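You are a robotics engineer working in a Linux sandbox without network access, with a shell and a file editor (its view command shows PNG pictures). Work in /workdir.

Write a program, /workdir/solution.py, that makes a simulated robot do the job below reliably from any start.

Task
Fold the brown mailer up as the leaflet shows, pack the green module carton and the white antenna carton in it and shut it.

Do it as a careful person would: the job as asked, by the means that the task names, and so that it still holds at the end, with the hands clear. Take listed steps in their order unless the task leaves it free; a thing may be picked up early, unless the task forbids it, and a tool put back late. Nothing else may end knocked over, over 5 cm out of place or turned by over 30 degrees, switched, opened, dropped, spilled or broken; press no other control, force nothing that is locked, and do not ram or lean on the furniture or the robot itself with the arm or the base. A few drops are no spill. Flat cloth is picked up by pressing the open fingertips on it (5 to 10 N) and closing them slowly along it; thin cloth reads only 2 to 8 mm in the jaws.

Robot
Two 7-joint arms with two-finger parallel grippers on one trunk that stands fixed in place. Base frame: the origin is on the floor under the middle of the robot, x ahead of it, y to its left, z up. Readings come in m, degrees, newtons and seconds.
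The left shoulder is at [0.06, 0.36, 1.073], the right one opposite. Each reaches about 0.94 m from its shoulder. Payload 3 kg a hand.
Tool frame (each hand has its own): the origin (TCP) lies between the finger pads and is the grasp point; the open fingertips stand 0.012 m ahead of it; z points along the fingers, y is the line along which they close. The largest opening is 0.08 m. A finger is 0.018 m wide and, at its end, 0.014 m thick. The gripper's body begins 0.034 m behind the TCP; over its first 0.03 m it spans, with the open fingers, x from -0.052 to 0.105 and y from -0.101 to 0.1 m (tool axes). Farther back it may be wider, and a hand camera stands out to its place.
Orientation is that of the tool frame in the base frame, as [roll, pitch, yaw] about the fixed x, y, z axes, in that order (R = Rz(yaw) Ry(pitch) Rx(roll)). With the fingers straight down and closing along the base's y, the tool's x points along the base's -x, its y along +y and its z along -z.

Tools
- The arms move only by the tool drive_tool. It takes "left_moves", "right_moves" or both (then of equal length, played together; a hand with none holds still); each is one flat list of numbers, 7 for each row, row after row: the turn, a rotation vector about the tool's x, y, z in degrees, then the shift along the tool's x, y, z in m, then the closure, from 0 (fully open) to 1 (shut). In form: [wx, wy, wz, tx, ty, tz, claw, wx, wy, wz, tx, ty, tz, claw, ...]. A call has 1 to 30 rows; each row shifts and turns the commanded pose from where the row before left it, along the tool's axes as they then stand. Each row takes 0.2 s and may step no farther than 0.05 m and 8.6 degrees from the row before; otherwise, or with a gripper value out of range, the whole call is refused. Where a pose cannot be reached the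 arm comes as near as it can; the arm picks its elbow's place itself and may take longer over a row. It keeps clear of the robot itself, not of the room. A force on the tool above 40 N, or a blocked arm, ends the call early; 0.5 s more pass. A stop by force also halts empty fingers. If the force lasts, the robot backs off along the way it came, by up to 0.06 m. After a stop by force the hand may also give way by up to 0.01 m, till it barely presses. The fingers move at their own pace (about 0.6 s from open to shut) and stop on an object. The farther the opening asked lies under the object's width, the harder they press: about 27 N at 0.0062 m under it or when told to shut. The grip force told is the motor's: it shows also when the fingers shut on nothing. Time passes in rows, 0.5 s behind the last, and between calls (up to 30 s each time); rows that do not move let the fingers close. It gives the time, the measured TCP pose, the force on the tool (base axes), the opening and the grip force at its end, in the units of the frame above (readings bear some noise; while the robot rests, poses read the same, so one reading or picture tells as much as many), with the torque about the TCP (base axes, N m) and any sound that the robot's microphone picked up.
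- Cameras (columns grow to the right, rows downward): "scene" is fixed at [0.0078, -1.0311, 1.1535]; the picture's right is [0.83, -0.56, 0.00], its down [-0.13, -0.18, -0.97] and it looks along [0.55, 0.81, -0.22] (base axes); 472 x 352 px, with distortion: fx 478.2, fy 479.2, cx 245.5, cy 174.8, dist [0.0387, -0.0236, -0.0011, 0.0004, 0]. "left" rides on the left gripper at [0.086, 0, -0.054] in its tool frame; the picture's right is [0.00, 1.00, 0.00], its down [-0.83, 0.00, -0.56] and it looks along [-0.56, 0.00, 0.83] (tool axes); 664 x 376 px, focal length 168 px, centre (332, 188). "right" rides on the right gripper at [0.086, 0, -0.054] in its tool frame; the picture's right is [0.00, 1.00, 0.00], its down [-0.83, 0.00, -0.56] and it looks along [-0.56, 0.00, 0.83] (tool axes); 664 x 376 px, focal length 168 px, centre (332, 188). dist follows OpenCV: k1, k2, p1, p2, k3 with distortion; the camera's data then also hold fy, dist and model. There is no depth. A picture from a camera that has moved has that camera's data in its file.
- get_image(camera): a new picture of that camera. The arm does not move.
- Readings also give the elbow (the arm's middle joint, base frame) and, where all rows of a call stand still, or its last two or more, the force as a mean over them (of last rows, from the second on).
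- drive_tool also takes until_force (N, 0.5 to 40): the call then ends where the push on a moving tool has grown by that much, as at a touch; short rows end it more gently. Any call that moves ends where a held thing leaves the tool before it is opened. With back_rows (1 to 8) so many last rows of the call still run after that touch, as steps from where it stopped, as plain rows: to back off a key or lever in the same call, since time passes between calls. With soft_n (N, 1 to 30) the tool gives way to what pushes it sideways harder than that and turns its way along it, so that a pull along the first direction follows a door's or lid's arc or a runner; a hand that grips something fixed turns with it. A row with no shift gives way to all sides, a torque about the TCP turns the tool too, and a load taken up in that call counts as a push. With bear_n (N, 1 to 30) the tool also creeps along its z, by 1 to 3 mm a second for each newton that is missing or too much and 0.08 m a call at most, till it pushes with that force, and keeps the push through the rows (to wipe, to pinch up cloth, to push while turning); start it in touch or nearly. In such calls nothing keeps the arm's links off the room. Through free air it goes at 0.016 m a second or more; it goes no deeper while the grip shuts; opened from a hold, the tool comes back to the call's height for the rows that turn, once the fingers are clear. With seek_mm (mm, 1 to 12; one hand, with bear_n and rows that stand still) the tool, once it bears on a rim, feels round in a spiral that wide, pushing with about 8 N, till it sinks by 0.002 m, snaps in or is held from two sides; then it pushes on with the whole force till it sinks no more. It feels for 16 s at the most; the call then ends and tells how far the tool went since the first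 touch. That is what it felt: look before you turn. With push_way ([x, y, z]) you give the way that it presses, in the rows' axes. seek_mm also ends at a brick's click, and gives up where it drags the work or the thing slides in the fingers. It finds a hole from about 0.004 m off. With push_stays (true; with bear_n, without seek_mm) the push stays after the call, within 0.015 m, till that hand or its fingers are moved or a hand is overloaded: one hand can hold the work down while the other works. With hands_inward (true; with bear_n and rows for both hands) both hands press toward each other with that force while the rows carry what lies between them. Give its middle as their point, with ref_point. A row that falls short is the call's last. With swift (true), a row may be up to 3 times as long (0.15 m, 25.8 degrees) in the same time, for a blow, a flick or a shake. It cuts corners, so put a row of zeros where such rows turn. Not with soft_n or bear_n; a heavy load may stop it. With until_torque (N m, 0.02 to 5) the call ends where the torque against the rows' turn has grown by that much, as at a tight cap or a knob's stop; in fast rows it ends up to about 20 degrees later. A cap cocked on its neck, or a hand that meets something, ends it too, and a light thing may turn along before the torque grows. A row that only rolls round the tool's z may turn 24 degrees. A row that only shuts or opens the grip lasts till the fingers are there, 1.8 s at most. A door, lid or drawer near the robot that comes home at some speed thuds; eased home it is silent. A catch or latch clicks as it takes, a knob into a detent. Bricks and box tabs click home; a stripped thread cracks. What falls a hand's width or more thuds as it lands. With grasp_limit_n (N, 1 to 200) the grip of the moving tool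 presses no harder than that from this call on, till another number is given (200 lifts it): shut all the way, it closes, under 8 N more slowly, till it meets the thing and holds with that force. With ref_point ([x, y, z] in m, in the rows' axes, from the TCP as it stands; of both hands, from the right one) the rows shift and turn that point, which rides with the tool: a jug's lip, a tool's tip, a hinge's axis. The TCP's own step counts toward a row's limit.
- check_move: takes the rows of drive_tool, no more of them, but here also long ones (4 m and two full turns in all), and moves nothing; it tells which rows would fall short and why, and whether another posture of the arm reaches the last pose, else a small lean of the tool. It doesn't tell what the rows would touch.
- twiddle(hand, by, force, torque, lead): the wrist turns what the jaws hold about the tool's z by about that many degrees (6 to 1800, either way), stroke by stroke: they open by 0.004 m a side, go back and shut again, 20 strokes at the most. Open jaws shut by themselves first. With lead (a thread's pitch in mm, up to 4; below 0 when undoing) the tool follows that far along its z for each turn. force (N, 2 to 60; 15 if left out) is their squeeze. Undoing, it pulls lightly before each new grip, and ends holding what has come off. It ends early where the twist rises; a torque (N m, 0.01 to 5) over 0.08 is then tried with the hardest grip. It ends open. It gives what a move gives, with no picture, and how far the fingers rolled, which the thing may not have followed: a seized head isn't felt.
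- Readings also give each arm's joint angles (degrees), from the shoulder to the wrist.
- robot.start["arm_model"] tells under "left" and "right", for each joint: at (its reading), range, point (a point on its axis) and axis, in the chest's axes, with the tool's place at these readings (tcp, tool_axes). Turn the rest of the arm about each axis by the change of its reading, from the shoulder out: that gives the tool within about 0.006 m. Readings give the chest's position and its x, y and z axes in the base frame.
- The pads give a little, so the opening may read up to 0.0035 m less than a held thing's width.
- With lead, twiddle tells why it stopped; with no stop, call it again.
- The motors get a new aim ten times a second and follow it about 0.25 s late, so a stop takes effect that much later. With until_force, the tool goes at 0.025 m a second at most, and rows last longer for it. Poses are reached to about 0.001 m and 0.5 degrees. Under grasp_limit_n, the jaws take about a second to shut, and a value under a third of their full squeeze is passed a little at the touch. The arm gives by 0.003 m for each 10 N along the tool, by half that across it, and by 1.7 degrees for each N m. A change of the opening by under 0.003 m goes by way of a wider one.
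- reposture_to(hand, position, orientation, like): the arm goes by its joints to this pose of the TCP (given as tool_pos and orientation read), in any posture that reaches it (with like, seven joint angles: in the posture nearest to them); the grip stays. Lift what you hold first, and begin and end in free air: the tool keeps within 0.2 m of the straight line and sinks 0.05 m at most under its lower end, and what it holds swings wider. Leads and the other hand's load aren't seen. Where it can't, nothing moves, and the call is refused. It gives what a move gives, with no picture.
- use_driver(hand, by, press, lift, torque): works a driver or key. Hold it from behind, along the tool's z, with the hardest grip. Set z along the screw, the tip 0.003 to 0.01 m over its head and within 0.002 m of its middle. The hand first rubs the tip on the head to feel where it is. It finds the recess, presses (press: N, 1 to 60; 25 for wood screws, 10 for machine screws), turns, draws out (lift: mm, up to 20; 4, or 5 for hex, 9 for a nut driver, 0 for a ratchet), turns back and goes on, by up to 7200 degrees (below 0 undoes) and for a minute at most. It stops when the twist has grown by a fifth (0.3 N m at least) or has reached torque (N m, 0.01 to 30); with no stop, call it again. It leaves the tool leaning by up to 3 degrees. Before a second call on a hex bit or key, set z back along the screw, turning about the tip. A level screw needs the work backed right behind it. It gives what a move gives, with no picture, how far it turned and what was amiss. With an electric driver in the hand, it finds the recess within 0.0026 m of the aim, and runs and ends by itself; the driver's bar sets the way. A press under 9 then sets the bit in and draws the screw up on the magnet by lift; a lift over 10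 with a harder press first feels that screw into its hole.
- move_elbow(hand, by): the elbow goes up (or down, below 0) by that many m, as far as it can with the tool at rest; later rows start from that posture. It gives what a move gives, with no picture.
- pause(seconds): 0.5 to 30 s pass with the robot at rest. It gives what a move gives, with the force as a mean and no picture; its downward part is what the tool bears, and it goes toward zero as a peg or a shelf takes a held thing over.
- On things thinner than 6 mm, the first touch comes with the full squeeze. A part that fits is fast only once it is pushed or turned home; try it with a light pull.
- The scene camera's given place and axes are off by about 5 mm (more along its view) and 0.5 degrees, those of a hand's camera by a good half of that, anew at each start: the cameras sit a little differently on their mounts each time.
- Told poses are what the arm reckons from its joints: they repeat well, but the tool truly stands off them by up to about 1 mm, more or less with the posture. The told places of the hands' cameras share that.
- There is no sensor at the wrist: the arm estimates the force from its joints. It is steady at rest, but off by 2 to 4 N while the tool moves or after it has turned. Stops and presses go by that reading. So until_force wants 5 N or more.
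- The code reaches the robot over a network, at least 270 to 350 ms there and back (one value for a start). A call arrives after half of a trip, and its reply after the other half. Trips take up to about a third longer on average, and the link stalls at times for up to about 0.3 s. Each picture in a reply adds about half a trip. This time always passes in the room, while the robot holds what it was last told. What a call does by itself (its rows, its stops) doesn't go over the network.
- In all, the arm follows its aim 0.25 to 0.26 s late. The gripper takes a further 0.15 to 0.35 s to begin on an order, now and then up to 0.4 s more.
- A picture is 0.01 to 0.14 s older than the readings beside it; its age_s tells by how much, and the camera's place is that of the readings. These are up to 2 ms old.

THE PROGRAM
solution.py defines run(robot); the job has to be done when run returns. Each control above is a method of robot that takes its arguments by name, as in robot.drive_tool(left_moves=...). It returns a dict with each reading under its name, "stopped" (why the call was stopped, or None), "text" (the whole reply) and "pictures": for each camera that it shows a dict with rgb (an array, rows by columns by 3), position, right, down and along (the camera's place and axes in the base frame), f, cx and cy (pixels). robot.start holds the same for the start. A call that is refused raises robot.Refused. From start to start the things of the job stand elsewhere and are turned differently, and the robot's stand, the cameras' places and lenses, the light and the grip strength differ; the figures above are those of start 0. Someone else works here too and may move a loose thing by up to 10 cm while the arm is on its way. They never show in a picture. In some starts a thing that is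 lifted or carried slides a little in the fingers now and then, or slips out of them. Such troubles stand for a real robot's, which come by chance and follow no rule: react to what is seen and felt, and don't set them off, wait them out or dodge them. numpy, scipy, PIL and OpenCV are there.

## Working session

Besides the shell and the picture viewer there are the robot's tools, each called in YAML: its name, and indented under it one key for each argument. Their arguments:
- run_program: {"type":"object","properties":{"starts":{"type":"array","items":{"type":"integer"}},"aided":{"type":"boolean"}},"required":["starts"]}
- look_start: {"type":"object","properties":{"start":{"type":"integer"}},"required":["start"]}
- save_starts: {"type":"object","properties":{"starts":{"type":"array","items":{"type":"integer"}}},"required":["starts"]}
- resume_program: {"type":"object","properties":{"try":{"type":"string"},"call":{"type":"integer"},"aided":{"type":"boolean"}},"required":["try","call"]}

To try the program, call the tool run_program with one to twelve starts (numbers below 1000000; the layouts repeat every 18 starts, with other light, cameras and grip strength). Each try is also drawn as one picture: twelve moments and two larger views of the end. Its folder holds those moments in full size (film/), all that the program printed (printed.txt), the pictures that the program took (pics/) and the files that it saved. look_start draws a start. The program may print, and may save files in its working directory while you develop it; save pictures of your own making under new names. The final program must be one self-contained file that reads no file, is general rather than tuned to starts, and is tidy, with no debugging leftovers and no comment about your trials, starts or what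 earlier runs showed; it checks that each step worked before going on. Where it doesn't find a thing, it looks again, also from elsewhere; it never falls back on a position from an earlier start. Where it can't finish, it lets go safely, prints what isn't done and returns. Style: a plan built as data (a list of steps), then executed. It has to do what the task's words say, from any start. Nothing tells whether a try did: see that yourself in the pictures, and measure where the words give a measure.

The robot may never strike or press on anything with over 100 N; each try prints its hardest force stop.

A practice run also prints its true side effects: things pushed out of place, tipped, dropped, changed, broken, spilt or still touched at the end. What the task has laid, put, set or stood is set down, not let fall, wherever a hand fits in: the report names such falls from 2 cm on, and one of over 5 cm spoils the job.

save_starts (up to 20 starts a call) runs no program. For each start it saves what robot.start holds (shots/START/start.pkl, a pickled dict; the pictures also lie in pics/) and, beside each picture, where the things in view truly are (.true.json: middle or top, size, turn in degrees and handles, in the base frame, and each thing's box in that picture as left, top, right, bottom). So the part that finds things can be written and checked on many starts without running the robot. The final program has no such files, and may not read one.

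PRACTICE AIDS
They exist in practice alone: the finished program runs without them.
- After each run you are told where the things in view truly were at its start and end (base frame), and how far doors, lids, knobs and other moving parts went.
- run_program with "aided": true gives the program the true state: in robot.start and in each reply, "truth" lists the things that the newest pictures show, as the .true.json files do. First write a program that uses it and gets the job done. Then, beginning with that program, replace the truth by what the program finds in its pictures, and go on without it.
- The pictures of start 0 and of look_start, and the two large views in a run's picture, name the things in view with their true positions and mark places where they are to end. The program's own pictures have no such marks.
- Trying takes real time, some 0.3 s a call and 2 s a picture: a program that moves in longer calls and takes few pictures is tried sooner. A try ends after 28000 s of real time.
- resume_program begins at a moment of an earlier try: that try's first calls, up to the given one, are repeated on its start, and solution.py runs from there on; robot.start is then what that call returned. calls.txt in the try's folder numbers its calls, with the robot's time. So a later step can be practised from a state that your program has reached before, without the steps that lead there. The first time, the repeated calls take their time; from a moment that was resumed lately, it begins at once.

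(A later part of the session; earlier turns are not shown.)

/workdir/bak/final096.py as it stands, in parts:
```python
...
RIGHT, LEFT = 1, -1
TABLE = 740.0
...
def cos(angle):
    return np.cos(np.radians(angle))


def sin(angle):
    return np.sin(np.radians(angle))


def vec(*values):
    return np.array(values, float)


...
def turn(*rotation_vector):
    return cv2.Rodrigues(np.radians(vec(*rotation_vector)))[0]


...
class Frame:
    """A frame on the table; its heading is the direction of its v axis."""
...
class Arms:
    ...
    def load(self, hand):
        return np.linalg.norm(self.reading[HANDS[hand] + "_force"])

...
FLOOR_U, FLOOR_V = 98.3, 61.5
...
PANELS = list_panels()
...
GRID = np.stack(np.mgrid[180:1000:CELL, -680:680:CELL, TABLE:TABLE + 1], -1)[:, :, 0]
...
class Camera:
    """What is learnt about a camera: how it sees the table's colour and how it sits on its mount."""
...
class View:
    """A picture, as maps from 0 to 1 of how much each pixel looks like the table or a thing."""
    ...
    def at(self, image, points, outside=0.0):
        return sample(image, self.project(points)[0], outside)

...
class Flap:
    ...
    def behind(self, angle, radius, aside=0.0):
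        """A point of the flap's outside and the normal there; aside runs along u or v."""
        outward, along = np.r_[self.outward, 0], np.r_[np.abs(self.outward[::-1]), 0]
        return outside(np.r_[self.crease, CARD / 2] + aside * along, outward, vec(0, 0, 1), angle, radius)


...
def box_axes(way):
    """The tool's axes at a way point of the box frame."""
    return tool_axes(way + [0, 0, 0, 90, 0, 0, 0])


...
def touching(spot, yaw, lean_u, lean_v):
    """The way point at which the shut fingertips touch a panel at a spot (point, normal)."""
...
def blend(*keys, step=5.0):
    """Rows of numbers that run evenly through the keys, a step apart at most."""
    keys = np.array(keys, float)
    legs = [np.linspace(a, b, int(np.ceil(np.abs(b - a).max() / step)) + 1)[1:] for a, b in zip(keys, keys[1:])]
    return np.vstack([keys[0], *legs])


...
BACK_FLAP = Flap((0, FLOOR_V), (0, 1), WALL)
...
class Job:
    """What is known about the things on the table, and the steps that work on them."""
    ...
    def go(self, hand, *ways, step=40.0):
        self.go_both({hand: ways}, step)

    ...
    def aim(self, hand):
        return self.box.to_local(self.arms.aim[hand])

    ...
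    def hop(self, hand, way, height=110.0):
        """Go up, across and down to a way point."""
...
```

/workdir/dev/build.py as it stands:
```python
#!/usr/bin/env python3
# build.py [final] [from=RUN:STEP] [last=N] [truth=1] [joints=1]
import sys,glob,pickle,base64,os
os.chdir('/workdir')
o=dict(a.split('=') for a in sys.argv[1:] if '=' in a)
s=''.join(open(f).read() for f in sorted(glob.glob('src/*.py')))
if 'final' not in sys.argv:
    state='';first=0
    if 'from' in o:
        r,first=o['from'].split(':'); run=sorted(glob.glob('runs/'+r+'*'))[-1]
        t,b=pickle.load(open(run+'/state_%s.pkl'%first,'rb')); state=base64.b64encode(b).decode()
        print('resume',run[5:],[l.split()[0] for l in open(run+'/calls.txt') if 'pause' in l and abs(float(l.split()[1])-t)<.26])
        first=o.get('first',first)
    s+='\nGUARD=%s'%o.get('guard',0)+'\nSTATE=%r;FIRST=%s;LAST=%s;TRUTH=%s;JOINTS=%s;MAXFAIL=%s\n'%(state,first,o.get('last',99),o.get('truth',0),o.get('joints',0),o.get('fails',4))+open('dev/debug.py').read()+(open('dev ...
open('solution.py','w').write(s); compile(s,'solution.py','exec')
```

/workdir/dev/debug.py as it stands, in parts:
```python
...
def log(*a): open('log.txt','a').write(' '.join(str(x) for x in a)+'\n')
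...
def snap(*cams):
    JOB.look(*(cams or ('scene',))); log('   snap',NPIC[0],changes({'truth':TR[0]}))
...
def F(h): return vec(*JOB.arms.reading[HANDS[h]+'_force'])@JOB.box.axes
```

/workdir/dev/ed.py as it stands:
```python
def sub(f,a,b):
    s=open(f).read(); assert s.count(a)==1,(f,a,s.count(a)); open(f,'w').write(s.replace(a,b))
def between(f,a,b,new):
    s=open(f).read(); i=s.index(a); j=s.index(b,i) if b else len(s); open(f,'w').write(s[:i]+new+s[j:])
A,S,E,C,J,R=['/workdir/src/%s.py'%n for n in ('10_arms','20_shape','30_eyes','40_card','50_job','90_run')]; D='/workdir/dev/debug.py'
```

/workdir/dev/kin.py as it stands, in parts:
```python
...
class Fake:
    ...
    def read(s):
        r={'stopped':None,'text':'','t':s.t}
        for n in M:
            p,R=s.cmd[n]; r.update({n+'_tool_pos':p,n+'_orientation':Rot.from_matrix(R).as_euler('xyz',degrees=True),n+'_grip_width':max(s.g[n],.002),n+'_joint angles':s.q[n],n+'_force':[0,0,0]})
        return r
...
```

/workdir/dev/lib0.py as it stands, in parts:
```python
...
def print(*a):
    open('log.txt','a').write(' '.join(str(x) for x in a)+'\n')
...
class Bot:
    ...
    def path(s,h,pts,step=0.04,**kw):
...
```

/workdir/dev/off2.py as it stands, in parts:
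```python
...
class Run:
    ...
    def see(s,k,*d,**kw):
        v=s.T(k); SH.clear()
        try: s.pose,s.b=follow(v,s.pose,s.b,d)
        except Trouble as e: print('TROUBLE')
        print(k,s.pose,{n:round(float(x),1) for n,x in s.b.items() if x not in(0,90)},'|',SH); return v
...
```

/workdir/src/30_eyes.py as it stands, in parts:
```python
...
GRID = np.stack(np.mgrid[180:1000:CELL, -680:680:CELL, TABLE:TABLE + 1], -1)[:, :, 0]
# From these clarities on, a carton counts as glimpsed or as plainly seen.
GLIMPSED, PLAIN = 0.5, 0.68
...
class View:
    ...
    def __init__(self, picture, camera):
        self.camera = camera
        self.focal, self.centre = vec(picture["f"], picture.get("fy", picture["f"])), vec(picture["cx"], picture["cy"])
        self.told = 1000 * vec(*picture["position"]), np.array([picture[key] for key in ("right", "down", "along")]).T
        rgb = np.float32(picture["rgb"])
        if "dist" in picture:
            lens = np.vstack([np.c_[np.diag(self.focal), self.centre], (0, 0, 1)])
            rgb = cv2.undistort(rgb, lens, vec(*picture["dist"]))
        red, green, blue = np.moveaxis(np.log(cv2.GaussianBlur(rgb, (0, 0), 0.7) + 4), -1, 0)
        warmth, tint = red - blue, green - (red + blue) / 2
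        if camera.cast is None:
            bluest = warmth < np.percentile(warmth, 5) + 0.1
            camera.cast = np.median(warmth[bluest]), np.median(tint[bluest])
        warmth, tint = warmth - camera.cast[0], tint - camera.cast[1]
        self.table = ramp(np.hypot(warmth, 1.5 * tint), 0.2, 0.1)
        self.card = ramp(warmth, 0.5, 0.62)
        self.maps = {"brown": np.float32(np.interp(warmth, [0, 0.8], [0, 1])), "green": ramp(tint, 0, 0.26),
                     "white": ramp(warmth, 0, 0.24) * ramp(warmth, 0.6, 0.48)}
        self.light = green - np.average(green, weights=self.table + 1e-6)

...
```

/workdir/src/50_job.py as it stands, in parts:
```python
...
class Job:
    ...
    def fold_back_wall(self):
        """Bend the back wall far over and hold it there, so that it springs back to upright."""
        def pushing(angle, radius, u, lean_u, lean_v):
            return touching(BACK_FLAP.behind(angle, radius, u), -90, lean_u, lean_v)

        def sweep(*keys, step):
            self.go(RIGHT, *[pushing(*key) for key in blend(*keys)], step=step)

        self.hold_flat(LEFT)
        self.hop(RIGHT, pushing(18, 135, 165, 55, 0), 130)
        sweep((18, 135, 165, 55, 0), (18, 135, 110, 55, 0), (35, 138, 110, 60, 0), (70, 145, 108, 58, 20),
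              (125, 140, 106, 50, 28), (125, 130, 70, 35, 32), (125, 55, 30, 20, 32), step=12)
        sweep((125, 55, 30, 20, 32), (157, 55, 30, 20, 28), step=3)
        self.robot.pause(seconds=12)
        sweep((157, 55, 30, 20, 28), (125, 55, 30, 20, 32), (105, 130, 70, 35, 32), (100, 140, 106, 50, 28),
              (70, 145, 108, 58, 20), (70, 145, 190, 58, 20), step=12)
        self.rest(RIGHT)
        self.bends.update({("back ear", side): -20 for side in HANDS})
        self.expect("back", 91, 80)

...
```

View /workdir/pics/v5035.png

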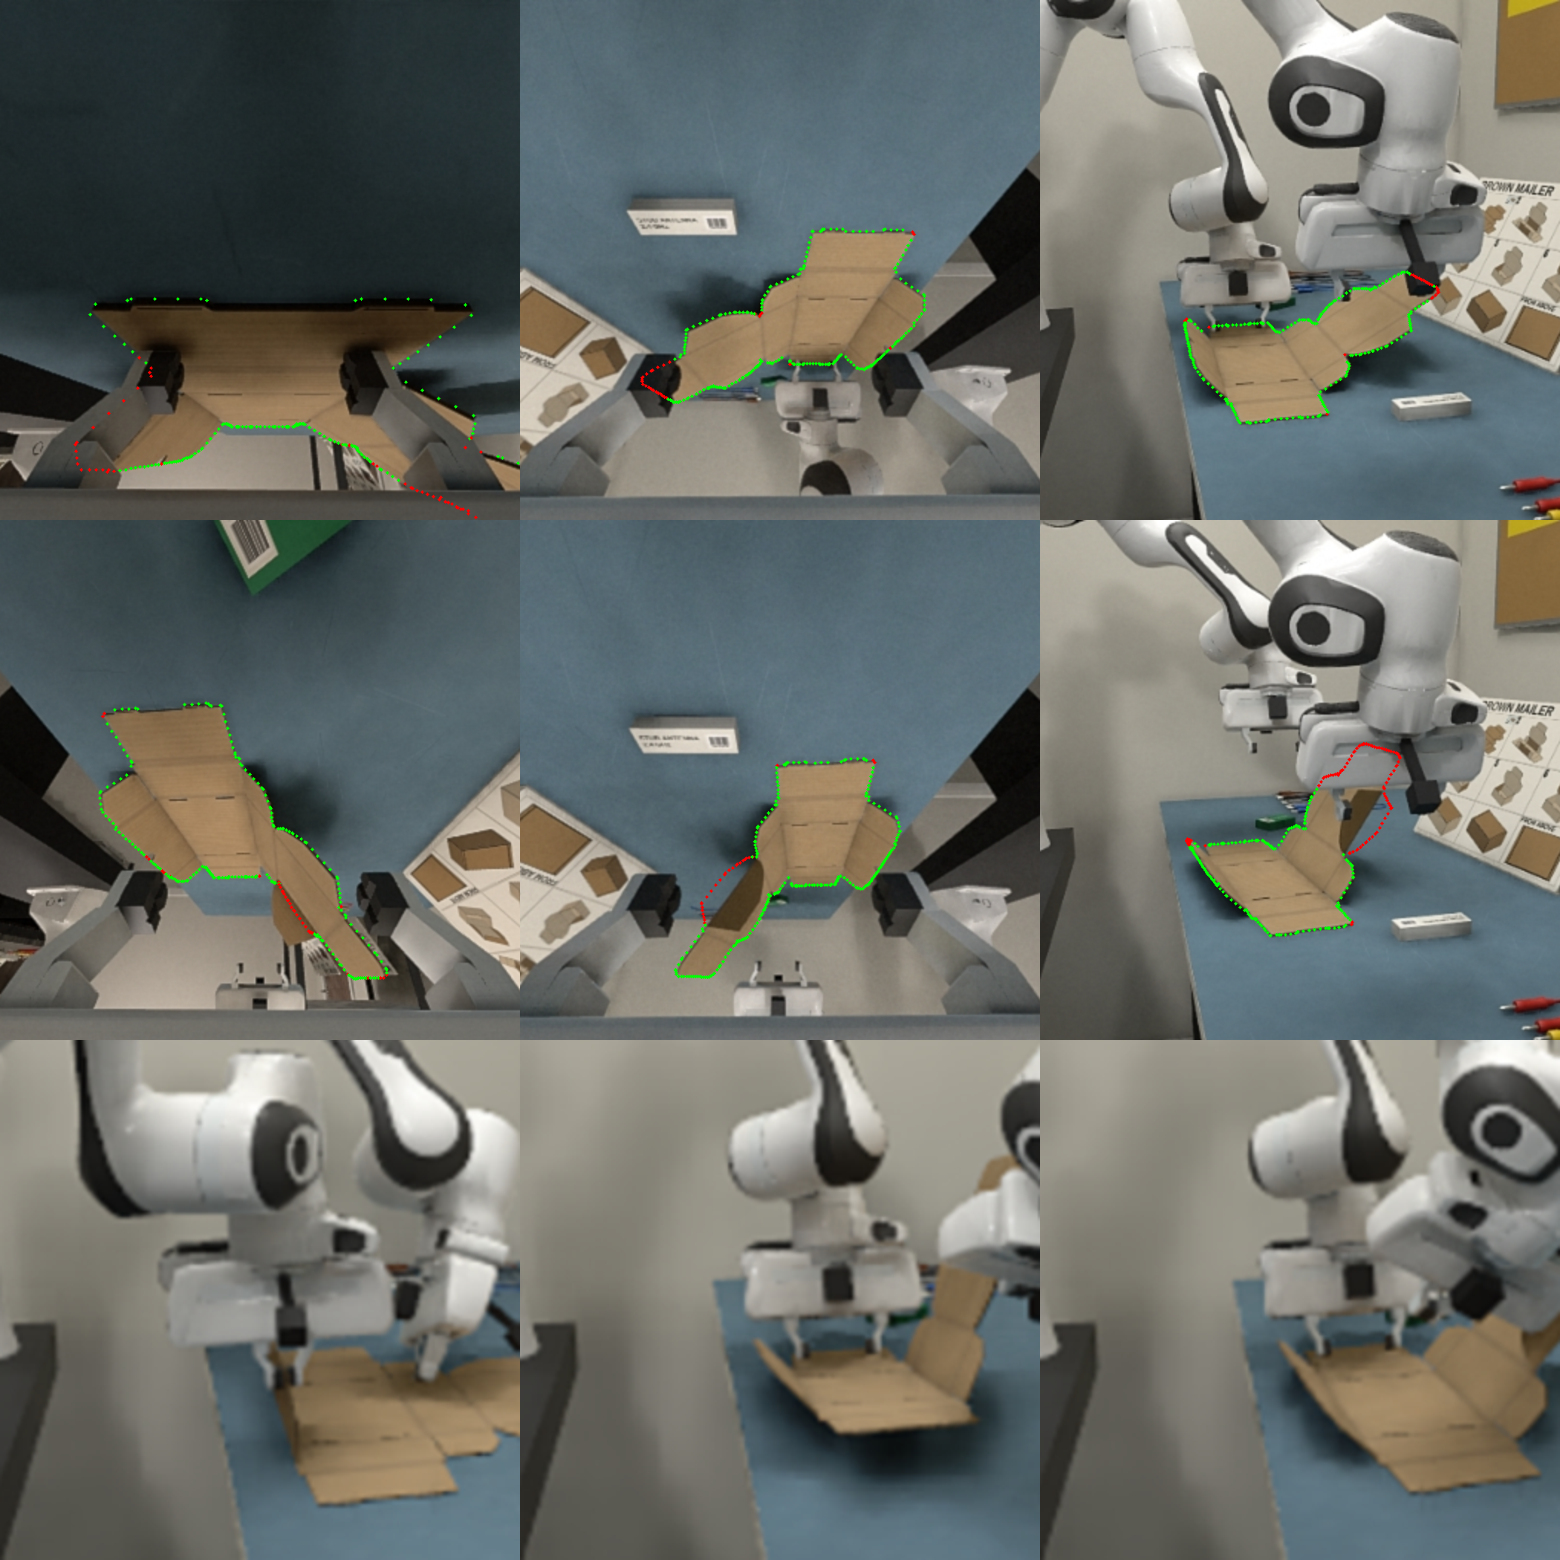

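View /workdir/pics/v5034.png

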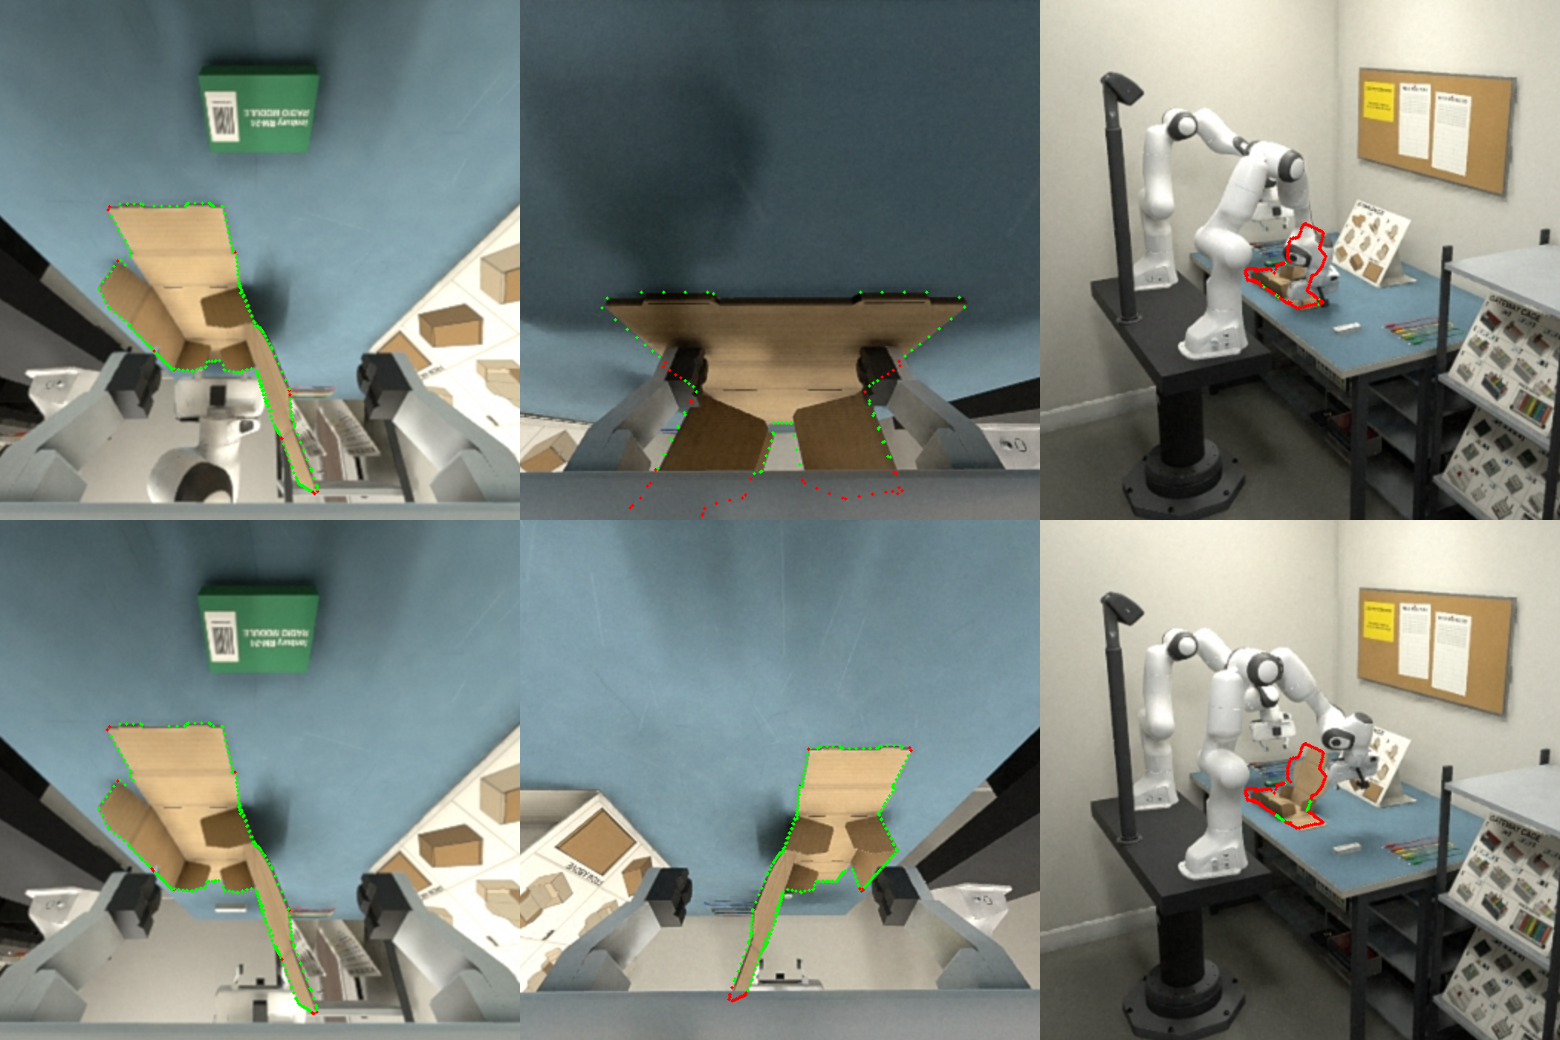

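```bash
cd /workdir && cat > /tmp/c.py <<'E'
exec(open('/workdir/dev/off2.py').read())
import base64,zlib
R=Run('096_start5035'); R.pose=vec(463.3,18.1,-1); R.b.update(front=50,back=35); R.see(120,'back')
s=base64.b64encode(zlib.compress(pickle.dumps((R.pose,R.b,{k:c.__dict__ for k,c in R.cams.items()})))).decode()
open('/workdir/dev/exp_head.py','w').write('''
def setup(robot):
    job=Job(robot); pose,b,cams=pickle.loads(zlib.decompress(base64.b64decode(%r)))
    job.box=Frame(*pose); job.bends=b; job.work=Frame(470,0,0)
    for k,d in cams.items(): job.cameras[k].__dict__.update(d)
    job.holds[LEFT]='flat'; job.arms.aim[LEFT][2]=TABLE-2; job.arms.aim[LEFT][6]=66; job.arms.aim[RIGHT][6]=80
    return job
def pushing(angle, radius, u, lean_u, lean_v):
    return touching(BACK_FLAP.behind(angle, radius, u), -90, lean_u, lean_v)
def chunks(job,keys,n,snaps=()):
    ks=blend(*keys)
    for i in range(0,len(ks),n):
        job.go(RIGHT,*[pushing(*k) for k in ks[i:i+n]],step=12); log('      ',ks[i:i+n][-1],F(RIGHT),F(LEFT),[round(x) for x in job.arms.reading['right_joint angles']])
        if i//n in snaps: snap()
'''%s)
E
python3 /tmp/c.py; cat dev/exp_head.py > dev/exp.py; cat >> dev/exp.py <<'E'
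def run(robot):
    job=setup(robot)
    job.hop(RIGHT, pushing(18, 135, 165, 55, 0), 130)
    chunks(job,[(18, 135, 165, 55, 0), (18, 135, 110, 55, 0)],30)
    chunks(job,[(18, 135, 110, 55, 0), (35, 138, 110, 60, 0), (70, 145, 108, 58, 20),(125, 140, 106, 50, 28)],2,(5,7))
E
python3 dev/build.py exp
grep -h " R 10[6-9] 11[0-9] 13[0-9] -90" runs/0[789]*/log.txt | sed -E 's/.*box=\([-0-9]+,[-0-9]+,([0-9]+),[-0-9]+,([0-9]+)\).*bw=([0-9]+).*rlw=([0-9]+).*/z\1 t\2 b\3 w\4/' | cut -c1-30 | sort | uniq -c | tr '\n' ';'
cat > /tmp/cast.py <<'E'
import sys,glob,json
sys.path.insert(0,'/workdir/bak')
from final096 import *
from PIL import Image
MID=GRID[55:145:3,55:-55:3]
seen=set();out=[]
for r in sorted(glob.glob('/workdir/runs/0[6-9]*')):
    st=r.split('_')[-1]
    fs=sorted(glob.glob(r+'/pics/*.png'))[3:10]
    if st in seen or len(fs)<7 or 'scene' not in fs[6]: continue
    seen.add(st)
    for f in (fs[0],fs[1],fs[6]):
        p=json.load(open(f[:-4]+'.json')); p['rgb']=np.array(Image.open(f).convert('RGB')); c=Camera(1); v=View(p,c)
        rgb=np.float32(p['rgb'])
        if 'dist' in p: rgb=cv2.undistort(rgb,np.vstack([np.c_[np.diag(v.focal), v.centre], (0, 0, 1)]),vec(*p['dist']))
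        R,G,B=np.moveaxis(np.log(cv2.GaussianBlur(rgb,(0,0),.7)+4),-1,0); w,t=R-B,G-(R+B)/2
        s=v.at(w,MID,np.nan); bl=w<np.nanpercentile(s,10)+.1
        out.append((round(float(np.median(w[bl])-c.cast[0]),3),round(float(np.median(t[bl])-c.cast[1]),3),round(float(bl.mean()),3),round(float(np.mean(s<np.nanpercentile(s,10)+.1)/np.mean(~np.isnan(s))),2),st,f.split('_')[-1][0]))
out.sort(); print(len(out)); print(*out[:5],*out[-8:],sep='\n'); print(sorted(out,key=lambda o:o[2])[:6]); print(sorted(out,key=lambda o:o[3])[:4])
E
nohup python3 /tmp/cast.py > /tmp/cast.out 2>&1 &
```

```text
096_start5035 [489.35  59.85  -8.37] 0.9119777158774374
120 [469.65  17.42  -1.14] {'front': 47.0, 'back': 29.0} | [(469.7, 17.4, -1.1, 29, 0.76), (469.6, 17.4, -1.1, 29, 0.76)]
      1 z759 t7 b67 w6;      5 z759 t7 b68 w5;      5 z759 t7 b68 w6;      1 z760 t7 b67 w6;      2 z760 t7 b68 w5;     23 z760 t7 b68 w6;      1 z761 t7 b67 w6;      2 z761 t7 b68 w6;      3 z761 t8 b68 w6;      2 z762 t8 b67 w6;
```

resume_program:
  try: "096_start5035"
  call: 98
  aided: true

```text
start 5035: the program ran to its end; ended at 228 s after 18 calls; force stops 0; side effects: trial box right dust is still touched; trial box left inner is still touched; picture: runs/097_start5035/film.png
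truly, at the start (base frame, m): brown mailer middle [0.489, 0.06, 0.741], turned -98.0 degrees; green module carton middle [0.573, 0.392, 0.749], turned -149.0 degrees; brown mailer inside top [0.493, 0.059, 0.743], turned -98.0 degrees; white antenna carton middle [0.643, -0.159, 0.749], turned 165.0 degrees; brown mailer right back ear middle [0.563, -0.074, 0.741], turned to 0.0 degrees (shut 90.0, open 0.0); brown mailer right wall top middle [0.466, -0.103, 0.741], turned to 0.0 degrees (shut 90.0, open 0.0); brown mailer right outer wall middle [0.471, -0.069, 0.741], turned to 0.0 degrees (shut 90.0, open 0.0); brown mailer right inner wall middle [0.461, -0.137, 0.741], turned to 0.0 degrees (shut 90.0, open 0.0); brown mailer right lid wing middle [0.657, -0.076, 0.741], turned to 0.0 degrees (shut 90.0, open 0.0); brown mailer left inner wall middle [0.518, 0.257, 0.741], turned to 0.0 degrees (shut 90.0, open 0.0); brown mailer left wall top middle [0.513, 0.223, 0.741], turned to 0.0 degrees (shut 90.0, open 0.0); brown mailer back wall middle [0.582, 0.047, 0.741], turned to -0.0 degrees (shut 90.0, open 0.0); brown mailer left outer wall middle [0.508, 0.189, 0.741], turned to 0.0 degrees (shut 90.0, open 0.0); brown mailer left front ear middle [0.416, 0.194, 0.741], turned to -0.0 degrees (shut 90.0, open 0.0); brown mailer lid middle [0.672, 0.033, 0.741], turned to -0.0 degrees (shut 90.0, open 0.0); brown mailer right front ear middle [0.381, -0.048, 0.741], turned to -0.0 degrees (shut 90.0, open 0.0)
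truly, at the end (base frame, m): brown mailer middle [0.469, 0.02, 0.77], turned -91.0 degrees; green module carton middle [0.573, 0.392, 0.749], turned -149.0 degrees; brown mailer inside top [0.473, 0.02, 0.772], turned -91.0 degrees; white antenna carton middle [0.649, -0.24, 0.749], turned -180.0 degrees; brown mailer left inner wall middle [0.474, 0.217, 0.741], turned to 4.2 degrees (shut 90.0, open 0.0); brown mailer left wall top middle [0.473, 0.182, 0.742], turned to 4.5 degrees (shut 90.0, open 0.0); brown mailer right lid wing middle [0.444, -0.068, 0.88], turned to 26.6 degrees (shut 90.0, open 0.0); brown mailer left outer wall middle [0.472, 0.148, 0.747], turned to 2.3 degrees (shut 90.0, open 0.0); brown mailer right back ear middle [0.51, -0.096, 0.817], turned to 0.3 degrees (shut 90.0, open 0.0); brown mailer right outer wall middle [0.466, -0.107, 0.795], turned to -0.1 degrees (shut 90.0, open 0.0); brown mailer right wall top middle [0.466, -0.142, 0.802], turned to 0.0 degrees (shut 90.0, open 0.0); brown mailer left back ear middle [0.517, 0.144, 0.771], turned to -2.9 degrees (shut 90.0, open 0.0); brown mailer right front ear middle [0.385, -0.094, 0.816], turned to 0.4 degrees (shut 90.0, open 0.0); brown mailer right inner wall middle [0.465, -0.175, 0.808], turned to -0.0 degrees (shut 90.0, open 0.0); brown mailer left front ear middle [0.39, 0.146, 0.769], turned to 0.1 degrees (shut 90.0, open 0.0); brown mailer left lid wing middle [0.457, 0.148, 0.845], turned to 0.3 degrees (shut 90.0, open 0.0)
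truly, parts that move: brown mailer right back ear turns from 90 (shut) to 0 (open) degrees: 0 at the start, 0 to 0.3 on the way, 0.3 at the end; brown mailer right wall top turns from 90 (shut) to 0 (open) degrees: 0 at the start, 0 to 0 on the way, 0 at the end; brown mailer right outer wall turns from 90 (shut) to 0 (open) degrees: 0 at the start, -0.1 to 0.5 on the way, -0.1 at the end; brown mailer right inner wall turns from 90 (shut) to 0 (open) degrees: 0 at the start, 0 to 0 on the way, -0 at the end; brown mailer right lid wing turns from 90 (shut) to 0 (open) degrees: 0 at the start, 0 to 26.8 on the way, 26.6 at the end; brown mailer left inner wall turns from 90 (shut) to 0 (open) degrees: 0 at the start, 0 to 4.2 on the way, 4.2 at the end; brown mailer left wall top turns from 90 (shut) to 0 (open) degrees: 0 at the start, -0.5 to 4.6 on the way, 4.5 at the end; brown mailer back wall turns from 90 (shut) to 0 (open) degrees: -0 at the start, -0 to 73.1 on the way, 72.2 at the end
```

```bash
cd /workdir; cp bak/final096.py solution.py; cat runs/097_start5035/log.txt | cut -c1-170; cat /tmp/cast.out; head -50 dev/clear.py; head -60 dev/kin.py
```

```text
202.7 R 165 194 130 -90 55 0 0 | G=(573,392,749,-149,0) W=(649,-240,749,-180,0) box=(470,18,742,-1,0) bw=29 fw=48
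204.5 R 165 194 31 -90 55 0 0 | 
207.8 R 110 194 31 -90 55 0 0 | 
       [ 18. 135. 110.  55.   0.] [ 8.3  2.7 -0.3] [-0.9 -6.7 25.7] [9, 46, 4, 102, 78, 52, 40]
209.1 R 110 192 40 -90 56 0 0 | bw=32 rlw=2
       [ 22.2 135.8 110.   56.2   0. ] [ 5.1 -1.1 -1.6] [-0.6 -6.4 25.1] [10, 45, 3, 103, 79, 53, 39]
210.3 R 110 187 59 -90 59 0 0 | box=(470,18,746,-1,3) bw=36 low=2
       [ 30.8 137.2 110.   58.8   0. ] [4.9 0.9 0.1] [-0.8 -6.1 24.7] [9, 42, 4, 106, 80, 55, 39]
211.7 R 110 179 78 -90 60 3 0 | box=(470,18,752,-1,5) bw=40
       [ 40.  139.  109.7  59.7   2.9] [ 4.5 -0.1  0.5] [-0.8 -6.8 26.2] [8, 40, 4, 107, 78, 58, 42]
213.2 R 109 166 98 -90 59 9 0 | box=(470,18,758,-1,7) bw=44 liw=2 lwt=2 rlw=4
       [ 50.  141.  109.1  59.1   8.6] [ 5.4  1.4 -2.7] [ 0.  -6.4 24. ] [9, 37, 3, 108, 73, 62, 48]
214.9 R 109 148 117 -90 59 14 0 | box=(470,19,762,-1,8) bw=50 l=2 rlw=6
       [ 60.  143.  108.6  58.6  14.3] [5.4 2.8 0.2] [-0.2 -6.6 24.8] [8, 35, 2, 109, 69, 66, 53]
216.6 R 108 127 132 -90 58 20 0 | box=(470,19,764,-1,9) bw=60
       [ 70. 145. 108.  58.  20.] [ 4.4  3.3 -1.5] [-0.5 -8.2 26.6] [9, 33, 2, 110, 66, 71, 58]
   snap 1 
218.8 R 108 102 141 -90 57 21 0 | bw=72 l=4
       [ 80.  144.1 107.6  56.5  21.5] [ 4.3  0.9 -0.6] [-1.  -7.  26.3] [9, 29, 2, 115, 65, 70, 59]
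220.5 R 107 78 145 -90 55 23 0 | rlw=11
       [ 90.  143.2 107.3  55.1  22.9] [ 3.5  3.2 -2. ] [-0.4 -7.  26.6] [10, 26, 3, 119, 64, 70, 60]
   snap 2 
222.8 R 107 53 144 -90 54 24 0 | liw=4
       [100.  142.3 106.9  53.6  24.4] [ 5.4  1.9 -0.4] [-0.8 -7.3 26.8] [11, 23, 3, 123, 63, 69, 60]
224.4 R 107 28 140 -90 52 26 0 | lbe=-2 lwt=4 rlw=24
       [110.  141.4 106.5  52.2  25.8] [ 6.2  4.7 -0.1] [-1.  -6.3 26.7] [11, 22, 3, 126, 63, 68, 61]
226.1 R 106 4 130 -90 51 27 0 | box=(469,20,768,-1,10)
       [120.  140.5 106.2  50.7  27.3] [ 6.9  5.  -1.1] [-1.5 -6.  26.6] [12, 20, 4, 130, 62, 67, 60]
227.3 R 106 -8 124 -90 50 28 0 | box=(469,20,770,-1,11) rlw=27
       [125. 140. 106.  50.  28.] [ 4.7  4.  -0.8] [-0.9 -5.6 26.1] [12, 20, 4, 131, 62, 66, 61]
369
(-0.294, 0.045, 0.033, 0.5, 'start5034', 's')
(0.0, -0.0, 0.144, 0.51, 'start31', 's')
(0.0, -0.0, 0.147, 0.59, 'start4015', 's')
(0.0, -0.0, 0.176, 0.43, 'start2029', 's')
(0.0, -0.0, 0.177, 0.52, 'start3000', 's')
(0.0, -0.0, 0.539, 0.55, 'start5034', 'l')
(0.0, -0.0, 0.539, 0.57, 'start2030', 'r')
(0.0, -0.0, 0.54, 0.57, 'start3002', 'r')
(0.0, -0.0, 0.541, 0.52, 'start38', 'l')
(0.0, -0.0, 0.541, 0.57, 'start14', 'r')
(0.0, -0.0, 0.543, 0.5, 'start2018', 'l')
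(0.0, -0.0, 0.549, 0.56, 'start4028', 'r')
(0.0, -0.0, 0.554, 0.51, 'start20', 'l')
[(-0.294, 0.045, 0.033, 0.5, 'start5034', 's'), (0.0, -0.0, 0.144, 0.51, 'start31', 's'), (0.0, -0.0, 0.147, 0.59, 'start4015', 's'), (0.0, -0.0, 0.176, 0.43, 'start2029', 's'), (0.0, -0.0, 0.177, 0.52, 'start3000', 's'), (0.0, -0.0, 0.178, 0.43, 'start5019', 's')]
[(0.0, -0.0, 0.18, 0.3, 'start49', 's'), (0.0, -0.0, 0.209, 0.32, 'start4029', 's'), (0.0, 0.0, 0.22, 0.32, 'start22', 's'), (0.0, -0.0, 0.21, 0.34, 'start7', 's')]
# offline clearance of hands (not fingers) to panels, per step: clear.py [steps...] x= lim= lid=
import sys; sys.path.insert(0,'/workdir/dev')
from dry import *
def short(n): return n if isinstance(n,str) else 'RL'[n[1]<0]+n[0].replace(' ','')
def show(steps,x=465,lim=12,lid=0,box=None,extra={},skip=('finger','finger2')):
    r=Fake(); r.say=False; j=Job(r); j.work=j.box=Frame(*box) if box else Frame(x,0,0); j.room=1; j.rest(LEFT,RIGHT); j.cartons={c:g['spot_carton'](0,c).pose for c in CARTONS}
    _d=r.drive_tool; cur=[0]; best={}
    def d(**k):
        r.hook=None
        if cur[0] in steps:
            C=cloud(g,j.box,{**j.bends,'lid':j.bends['lid']+lid,**extra})
            def hook(s):
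                for h in ('left','right'):
                    if h+'_moves' not in k: continue
                    w=((s.cmd[h][0]*1000+12*s.cmd[h][1][:,2]-j.box.origin)@j.box.axes).round().astype(int)
                    if j.holds.get(1 if h=='right' else -1)=='front wall' and s.g[h]<.01 and w[2]>46: continue
                    for n,p in C.items():
                        c=clearance(p,h,s.q[h],s.g[h]*1000,skip); key=h[0],short(n),c[1][:4]
                        if c[0]<lim: best[key]=min(best.get(key,(99,)),(c[0],tuple(w.tolist())))
            r.hook=hook
        return _d(**k)
    r.drive_tool=d
    for i,s in enumerate(PLAN):
        if s.action in (Job.survey,Job.clear_room,Job.square_up) or i>max(steps): continue
        cur[0]=i; best.clear(); s.action(j,*s.arguments)
        if i in steps: print(i,*['%s.%s-%s %d@%d,%d,%d;'%(k[0],k[2],k[1],v[0],*v[1]) for k,v in best.items()])
        if s.action==Job.fold_back_ear: j.bends['back']=72
        if s.action==Job.fold_front_ear: j.bends['front']=74
if __name__=='__main__':
    o=dict(a.split('=') for a in sys.argv[1:] if '=' in a)
    show([int(a) for a in sys.argv[1:] if '=' not in a] or range(30),**{k:eval(v) for k,v in o.items()})
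# offline arm model: FK/IK, fake robot, clearance to panels
import pickle,glob,numpy as np
from scipy.spatial.transform import Rotation as Rot
np.set_printoptions(precision=1,suppress=True,linewidth=200)
M=pickle.load(open('/workdir/shots/0/start.pkl','rb'))['arm_model']
def fk(n,q):
    m=M[n]; R=np.eye(3); t=np.array([0,0,1.073]); P=[];A=[]
    for p,a,d in zip(np.array(m['point']),np.array(m['axis']),np.radians(np.array(q)-m['at'])):
        P.append(R@p+t);A.append(R@a); r=Rot.from_rotvec(a*d).as_matrix(); t=t+R@(p-r@p); R=R@r
    return R@m['tcp']+t,R@np.array(m['tool_axes']).T,np.array(P),np.array(A)
def ik(n,q,p,R,it=12):
    q=np.array(q,float); lo,hi=np.array(M[n]['range']).T
    for i in range(it):
        x,X,P,A=fk(n,q); e=np.r_[p-x,Rot.from_matrix(R@X.T).as_rotvec()*.3]
        J=np.vstack([np.cross(A,x-P).T,A.T*.3]); Ji=J.T@np.linalg.inv(J@J.T+1e-4*np.eye(6))
        z=np.zeros(7); z[2]=-np.radians(q[2])*.3
        d=Ji@e+(np.eye(7)-Ji@J)@z*(i<it-3)
        q=np.clip(q+np.clip(np.degrees(d),-8,8),lo,hi)
    return q,np.linalg.norm(e)*1000
class Fake:
    Refused=RuntimeError
    def __init__(s,q=None):
        s.q=q or {n:np.array([3,8,0,136,31,41,-112.]) for n in M}; s.cmd={n:fk(n,s.q[n])[:2] for n in M}; s.g={n:.08 for n in M}; s.t=0; s.hook=None; s.say=True
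    def read(s):
        r={'stopped':None,'text':'','t':s.t}
        for n in M:
            p,R=s.cmd[n]; r.update({n+'_tool_pos':p,n+'_orientation':Rot.from_matrix(R).as_euler('xyz',degrees=True),n+'_grip_width':max(s.g[n],.002),n+'_joint angles':s.q[n],n+'_force':[0,0,0]})
        return r
    def pause(s,seconds): s.t+=seconds+.4; return s.read()
    def reposture_to(s,hand,position,orientation,like):
        s.cmd[hand]=np.array(position),Rot.from_euler('xyz',orientation,degrees=True).as_matrix(); s.q[hand]=ik(hand,like,*s.cmd[hand],60)[0]
        if s.say: print('  reposture',hand)
        return s.read()
    def drive_tool(s,**k):
        rows={n:np.reshape(k[n+'_moves'],(-1,7)) for n in M if n+'_moves' in k}; Q={n:[] for n in rows}; E=0; out=[]
        for i in range(len(next(iter(rows.values())))):
            for n,r in rows.items():
                p,R=s.cmd[n]; s.cmd[n]=p+R@r[i,3:6],R@Rot.from_rotvec(r[i,:3],degrees=True).as_matrix(); s.g[n]=.08*(1-r[i,6])
                s.q[n],e=ik(n,s.q[n],*s.cmd[n]); Q[n].append(s.q[n]); E=max(E,e)
            s.t+=.2
            if s.hook: out.append(s.hook(s))
        s.t+=.9
        for n in rows:
            q=np.array(Q[n]); lo,hi=np.array(M[n]['range']).T; m=np.minimum(q-lo,hi-q).min(0)
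            s.margin=min(getattr(s,'margin',(99,)),(round(m.min()),n[0]+'J%d'%(m.argmin()+1))); s.sing=min(getattr(s,'sing',99),np.abs(q[:,5]).min()); s.E=max(getattr(s,'E',0),E); s.jump=max(getattr(s,'jump',0),np.abs(np.diff(q,axis=0)).max() if len(q)>1 else 0)
            if s.say: print('%5.1f'%s.t,n[0],np.round(s.q[n]).astype(int),'margin J%d %d'%(m.argmin()+1,m.min()),'ERR %.0f'%E if E>1 else '',min(out) if out else '')
        return s.read()
def parts(n,q,gap):
    """solid parts: boxes (name,centre,R,half) and capsules (name,a,b,r), mm"""
    x,X,P,A=fk(n,q); tip=x*1000+12*X[:,2]; P=P*1000; B=lambda nm,c,h:(nm,tip+X@c,X,np.array(h,float)); T=lambda *c:tip+X@c
    boxes=[B('finger',(0,k*(gap/2+7),-9),(9,7,9)) for k in(1,-1)]+[B('finger2',(0,k*(gap/2+16),-35),(10,14,12)) for k in(1,-1)]+[B('body',(0,0,-58),(21,100,12)),B('body2',(0,0,-90),(31,102,22))]
    caps=[('cam',T(90,0,-72),T(50,0,-100),13),('j7',T(0,0,-125),T(0,0,-220),48),('j6',P[5]-A[5]*20,P[5]+A[5]*20,58),('fore',P[3],P[4],55)]
    return boxes,caps
def clearance(pts,n,q,gap,skip=()):
    b,c=parts(n,q,gap); o=[]
    for nm,ce,R,h in b:
        d=np.abs((pts-ce)@R)-h; o.append(((np.linalg.norm(np.maximum(d,0),axis=1)+np.minimum(d.max(1),0)).min(),nm))
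    for nm,a,e,r in c:
        t=np.clip((pts-a)@(e-a)/((e-a)@(e-a)),0,1); o.append((np.linalg.norm(pts-a-t[:,None]*(e-a),axis=1).min()-r,nm))
    d,nm=min(x for x in o if x[1] not in skip); return round(d),nm
```

```bash
cd /workdir && cat > /tmp/m.py <<'E'
import sys
sys.path.insert(0,'/workdir/bak')
from final096 import *
def pushing(angle, radius, u, lean_u, lean_v): return touching(BACK_FLAP.behind(angle, radius, u), -90, lean_u, lean_v)
wing=np.float32([(0,100),(87,100)]+PANELS['wing',1][3]+[(0,238)])
def edge(o):
    o=np.array(o,float); return np.vstack([np.linspace(a,b,20) for a,b in zip(o,np.roll(o,-1,0))])
E=np.vstack([edge(PANELS[n][3]) for n in (('wing',1),('back ear',1),'tuck')])
def ev(key,tau):
    w=pushing(*key); X=box_axes(w); T=turn(0,-tau,0); piv=vec(-190,0,0)
    tip=(w[:3]-piv)@T+piv; X=T.T@X
    cs=np.array([tip+X@(a*9,b*14,0) for a in(1,-1) for b in (1,-1)])
    an=np.degrees(np.arctan2(cs[:,2]-1.5,cs[:,1]-FLOOR_V)); c=cs[an.argmax()]; a=an.max()+.6
    r=np.hypot(c[2],c[1]-FLOOR_V); m=cv2.pointPolygonTest(wing,(float(c[0]),float(r+FLOOR_V)),True)
    P=np.c_[E[:,0],FLOOR_V+(E[:,1]-FLOOR_V)*cos(a),1.5+(E[:,1]-FLOOR_V)*sin(a)]; L=(P-tip)@X
    def cl(ce,h):
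        d=np.abs(L-ce)-h; return (np.linalg.norm(np.maximum(d,0),axis=1)+np.minimum(d.max(1),0)).min()
    return '%3d u%3d m%3d k%3d b%3d'%(a,c[0],m,min(cl((0,k*16,-35),(10,14,12)) for k in (1,-1)),min(cl((0,0,-58),(21,100,12)),cl((0,0,-90),(31,102,22))))
for keys in eval(sys.argv[1]):
    K=np.array(keys,float); print(keys)
    for a,ts in ((30,(0,2,4)),(40,(2,4,6)),(55,(4,6,9)),(70,(5,7,10)),(85,(4,7,10)),(100,(2,6,10)),(115,(0,4,8)),(125,(0,3,6))):
        k=[np.interp(a,K[:,0],K[:,i]) for i in range(5)]; print(a,*['| t%2d '%t+ev(k,t) for t in ts])
E
python3 /tmp/m.py "[[(18,135,110,55,0),(35,138,110,60,0),(70,145,108,58,20),(125,140,106,50,28)],[(18,135,110,55,0),(35,138,108,60,0),(70,158,96,58,20),(100,160,94,54,24),(125,140,98,50,28)],[(18,135,110,55,0),(35,138,106,60,0),(70,150,92,58,20),(100,150,88,50,26),(125,140,88,44,30)]]"
```

```text
[(18, 135, 110, 55, 0), (35, 138, 110, 60, 0), (70, 145, 108, 58, 20), (125, 140, 106, 50, 28)]
30 | t 0  29 u105 m 35 k -6 b  6 | t 2  25 u107 m 33 k -6 b  8 | t 4  21 u109 m 29 k -6 b 10
40 | t 2  36 u108 m 32 k -7 b  6 | t 4  32 u110 m 29 k -6 b  8 | t 6  27 u112 m 24 k -5 b 10
55 | t 4  49 u112 m 28 k -6 b  6 | t 6  46 u116 m 23 k -3 b  9 | t 9  40 u120 m 14 k  0 b 14
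70 | t 5  65 u116 m 24 k -2 b 10 | t 7  63 u120 m 19 k  0 b 14 | t10  59 u125 m  7 k  6 b 21
85 | t 4  83 u124 m 16 k -3 b 12 | t 7  82 u129 m  3 k  1 b 16 | t10  81 u134 m-10 k  8 b 24
100 | t 2 100 u119 m 21 k  0 b 18 | t 6 102 u128 m  9 k  3 b 19 | t10 105 u134 m -8 k 10 b 28
115 | t 0 115 u114 m 18 k  5 b 22 | t 4 119 u123 m 17 k  5 b 25 | t 8 124 u130 m  5 k 12 b 31
125 | t 0 125 u114 m 17 k  9 b 25 | t 3 128 u120 m 20 k  8 b 27 | t 6 133 u125 m 15 k 11 b 32
[(18, 135, 110, 55, 0), (35, 138, 108, 60, 0), (70, 158, 96, 58, 20), (100, 160, 94, 54, 24), (125, 140, 98, 50, 28)]
30 | t 0  29 u103 m 37 k -6 b  5 | t 2  25 u105 m 34 k -7 b  7 | t 4  21 u107 m 31 k -6 b  9
40 | t 2  36 u104 m 36 k -6 b  4 | t 4  32 u107 m 33 k -7 b  5 | t 6  28 u109 m 28 k -7 b  7
55 | t 4  49 u105 m 33 k -9 b  3 | t 6  46 u109 m 32 k -8 b  3 | t 9  41 u113 m 23 k -4 b  7
70 | t 5  66 u105 m 25 k -9 b  7 | t 7  64 u110 m 30 k -7 b  6 | t10  61 u116 m 23 k -2 b 11
85 | t 4  84 u112 m 28 k -5 b 10 | t 7  83 u119 m 20 k -5 b 10 | t10  82 u125 m  7 k -1 b 14
100 | t 2 100 u107 m 16 k  2 b 16 | t 6 102 u116 m 24 k  0 b 16 | t10 104 u125 m 10 k  3 b 19
115 | t 0 115 u104 m 15 k  7 b 19 | t 4 118 u113 m 27 k  6 b 19 | t 8 123 u121 m 17 k  5 b 24
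125 | t 0 125 u106 m 20 k  8 b 20 | t 3 128 u112 m 28 k 10 b 21 | t 6 133 u117 m 23 k  8 b 26
[(18, 135, 110, 55, 0), (35, 138, 106, 60, 0), (70, 150, 92, 58, 20), (100, 150, 88, 50, 26), (125, 140, 88, 44, 30)]
30 | t 0  29 u102 m 38 k -6 b  4 | t 2  25 u104 m 35 k -7 b  6 | t 4  21 u106 m 32 k -7 b  7
40 | t 2  36 u102 m 38 k -6 b  2 | t 4  32 u105 m 34 k -7 b  3 | t 6  28 u107 m 30 k -8 b  5
55 | t 4  49 u102 m 38 k -7 b -1 | t 6  46 u105 m 34 k -9 b  0 | t 9  41 u109 m 25 k -7 b  3
70 | t 5  66 u101 m 34 k -8 b  0 | t 7  64 u105 m 35 k -8 b  0 | t10  60 u110 m 23 k -6 b  6
85 | t 4  84 u107 m 33 k -2 b  2 | t 7  83 u113 m 21 k -4 b  1 | t10  81 u118 m  7 k -5 b  7
100 | t 2 100 u101 m 27 k  1 b  9 | t 6 102 u110 m 29 k  3 b  8 | t10 104 u118 m 12 k  0 b  9
115 | t 0 115 u 96 m 20 k  6 b 19 | t 4 118 u105 m 35 k 13 b 13 | t 8 123 u113 m 23 k  8 b 17
125 | t 0 125 u 97 m 22 k 10 b 22 | t 3 128 u103 m 32 k 14 b 17 | t 6 133 u108 m 32 k 16 b 20
```

```bash
cd /workdir && python3 /tmp/m.py "[[(18,135,110,55,0),(35,138,106,60,0),(70,157,94,58,20),(88,163,91,54,24),(125,140,90,46,30)]]"; python3 - <<'E'
exec(open('dev/ed.py').read())
sub(J,"""        sweep((18, 135, 165, 55, 0), (18, 135, 110, 55, 0), (35, 138, 110, 60, 0), (70, 145, 108, 58, 20),
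              (125, 140, 106, 50, 28), (125, 130, 70, 35, 32), (125, 55, 30, 20, 32), step=12)
""","""        # The push on the wing tips the blank toward the holding hand, so the fingers follow it up and inward.
        sweep((18, 135, 165, 55, 0), (18, 135, 110, 55, 0), (35, 138, 106, 60, 0), (70, 157, 94, 58, 20),
              (88, 163, 91, 54, 24), (125, 140, 90, 46, 30), (125, 130, 70, 35, 32), (125, 55, 30, 20, 32), step=12)
""")
sub(E,"""            bluest = warmth < np.percentile(warmth, 5) + 0.1
""","""            bluest = warmth < np.nanpercentile(self.at(warmth, TABLE_MIDDLE, np.nan), 10) + 0.1
""")
sub(E,"# From these clarities on","TABLE_MIDDLE = np.stack(np.mgrid[400:760:12, -460:460:12, TABLE:TABLE + 1], -1)[:, :, 0]\n# From these clarities on")
E
cat dev/exp_head.py > dev/exp.py; cat >> dev/exp.py <<'E'
def run(robot):
    job=setup(robot)
    job.hop(RIGHT, pushing(18, 135, 165, 55, 0), 130)
    chunks(job,[(18, 135, 165, 55, 0), (18, 135, 110, 55, 0)],30)
    chunks(job,[(18,135,110,55,0),(35,138,106,60,0),(70,157,94,58,20),(88,163,91,54,24),(125,140,90,46,30)],2)
    chunks(job,[(125,140,90,46,30),(125, 130, 70, 35, 32), (125, 55, 30, 20, 32)],7)
E
python3 dev/build.py exp
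```

```text
[(18, 135, 110, 55, 0), (35, 138, 106, 60, 0), (70, 157, 94, 58, 20), (88, 163, 91, 54, 24), (125, 140, 90, 46, 30)]
30 | t 0  29 u102 m 38 k -6 b  4 | t 2  25 u104 m 35 k -7 b  6 | t 4  21 u106 m 32 k -7 b  7
40 | t 2  36 u102 m 38 k -6 b  2 | t 4  32 u105 m 34 k -7 b  3 | t 6  28 u107 m 30 k -8 b  5
55 | t 4  49 u103 m 34 k -8 b  1 | t 6  46 u107 m 34 k -9 b  1 | t 9  41 u111 m 25 k -6 b  5
70 | t 5  66 u103 m 27 k -8 b  4 | t 7  64 u108 m 32 k -8 b  4 | t10  61 u114 m 24 k -4 b  9
85 | t 4  84 u109 m 27 k -5 b 10 | t 7  83 u116 m 24 k -5 b  9 | t10  82 u122 m 11 k -3 b 11
100 | t 2 100 u104 m 21 k  0 b 13 | t 6 102 u113 m 27 k  1 b 12 | t10 104 u121 m 12 k  1 b 14
115 | t 0 115 u 99 m 18 k  7 b 19 | t 4 118 u108 m 32 k 11 b 15 | t 8 123 u115 m 22 k  6 b 20
125 | t 0 125 u 99 m 21 k  9 b 21 | t 3 128 u105 m 31 k 14 b 18 | t 6 133 u110 m 30 k 14 b 21
```

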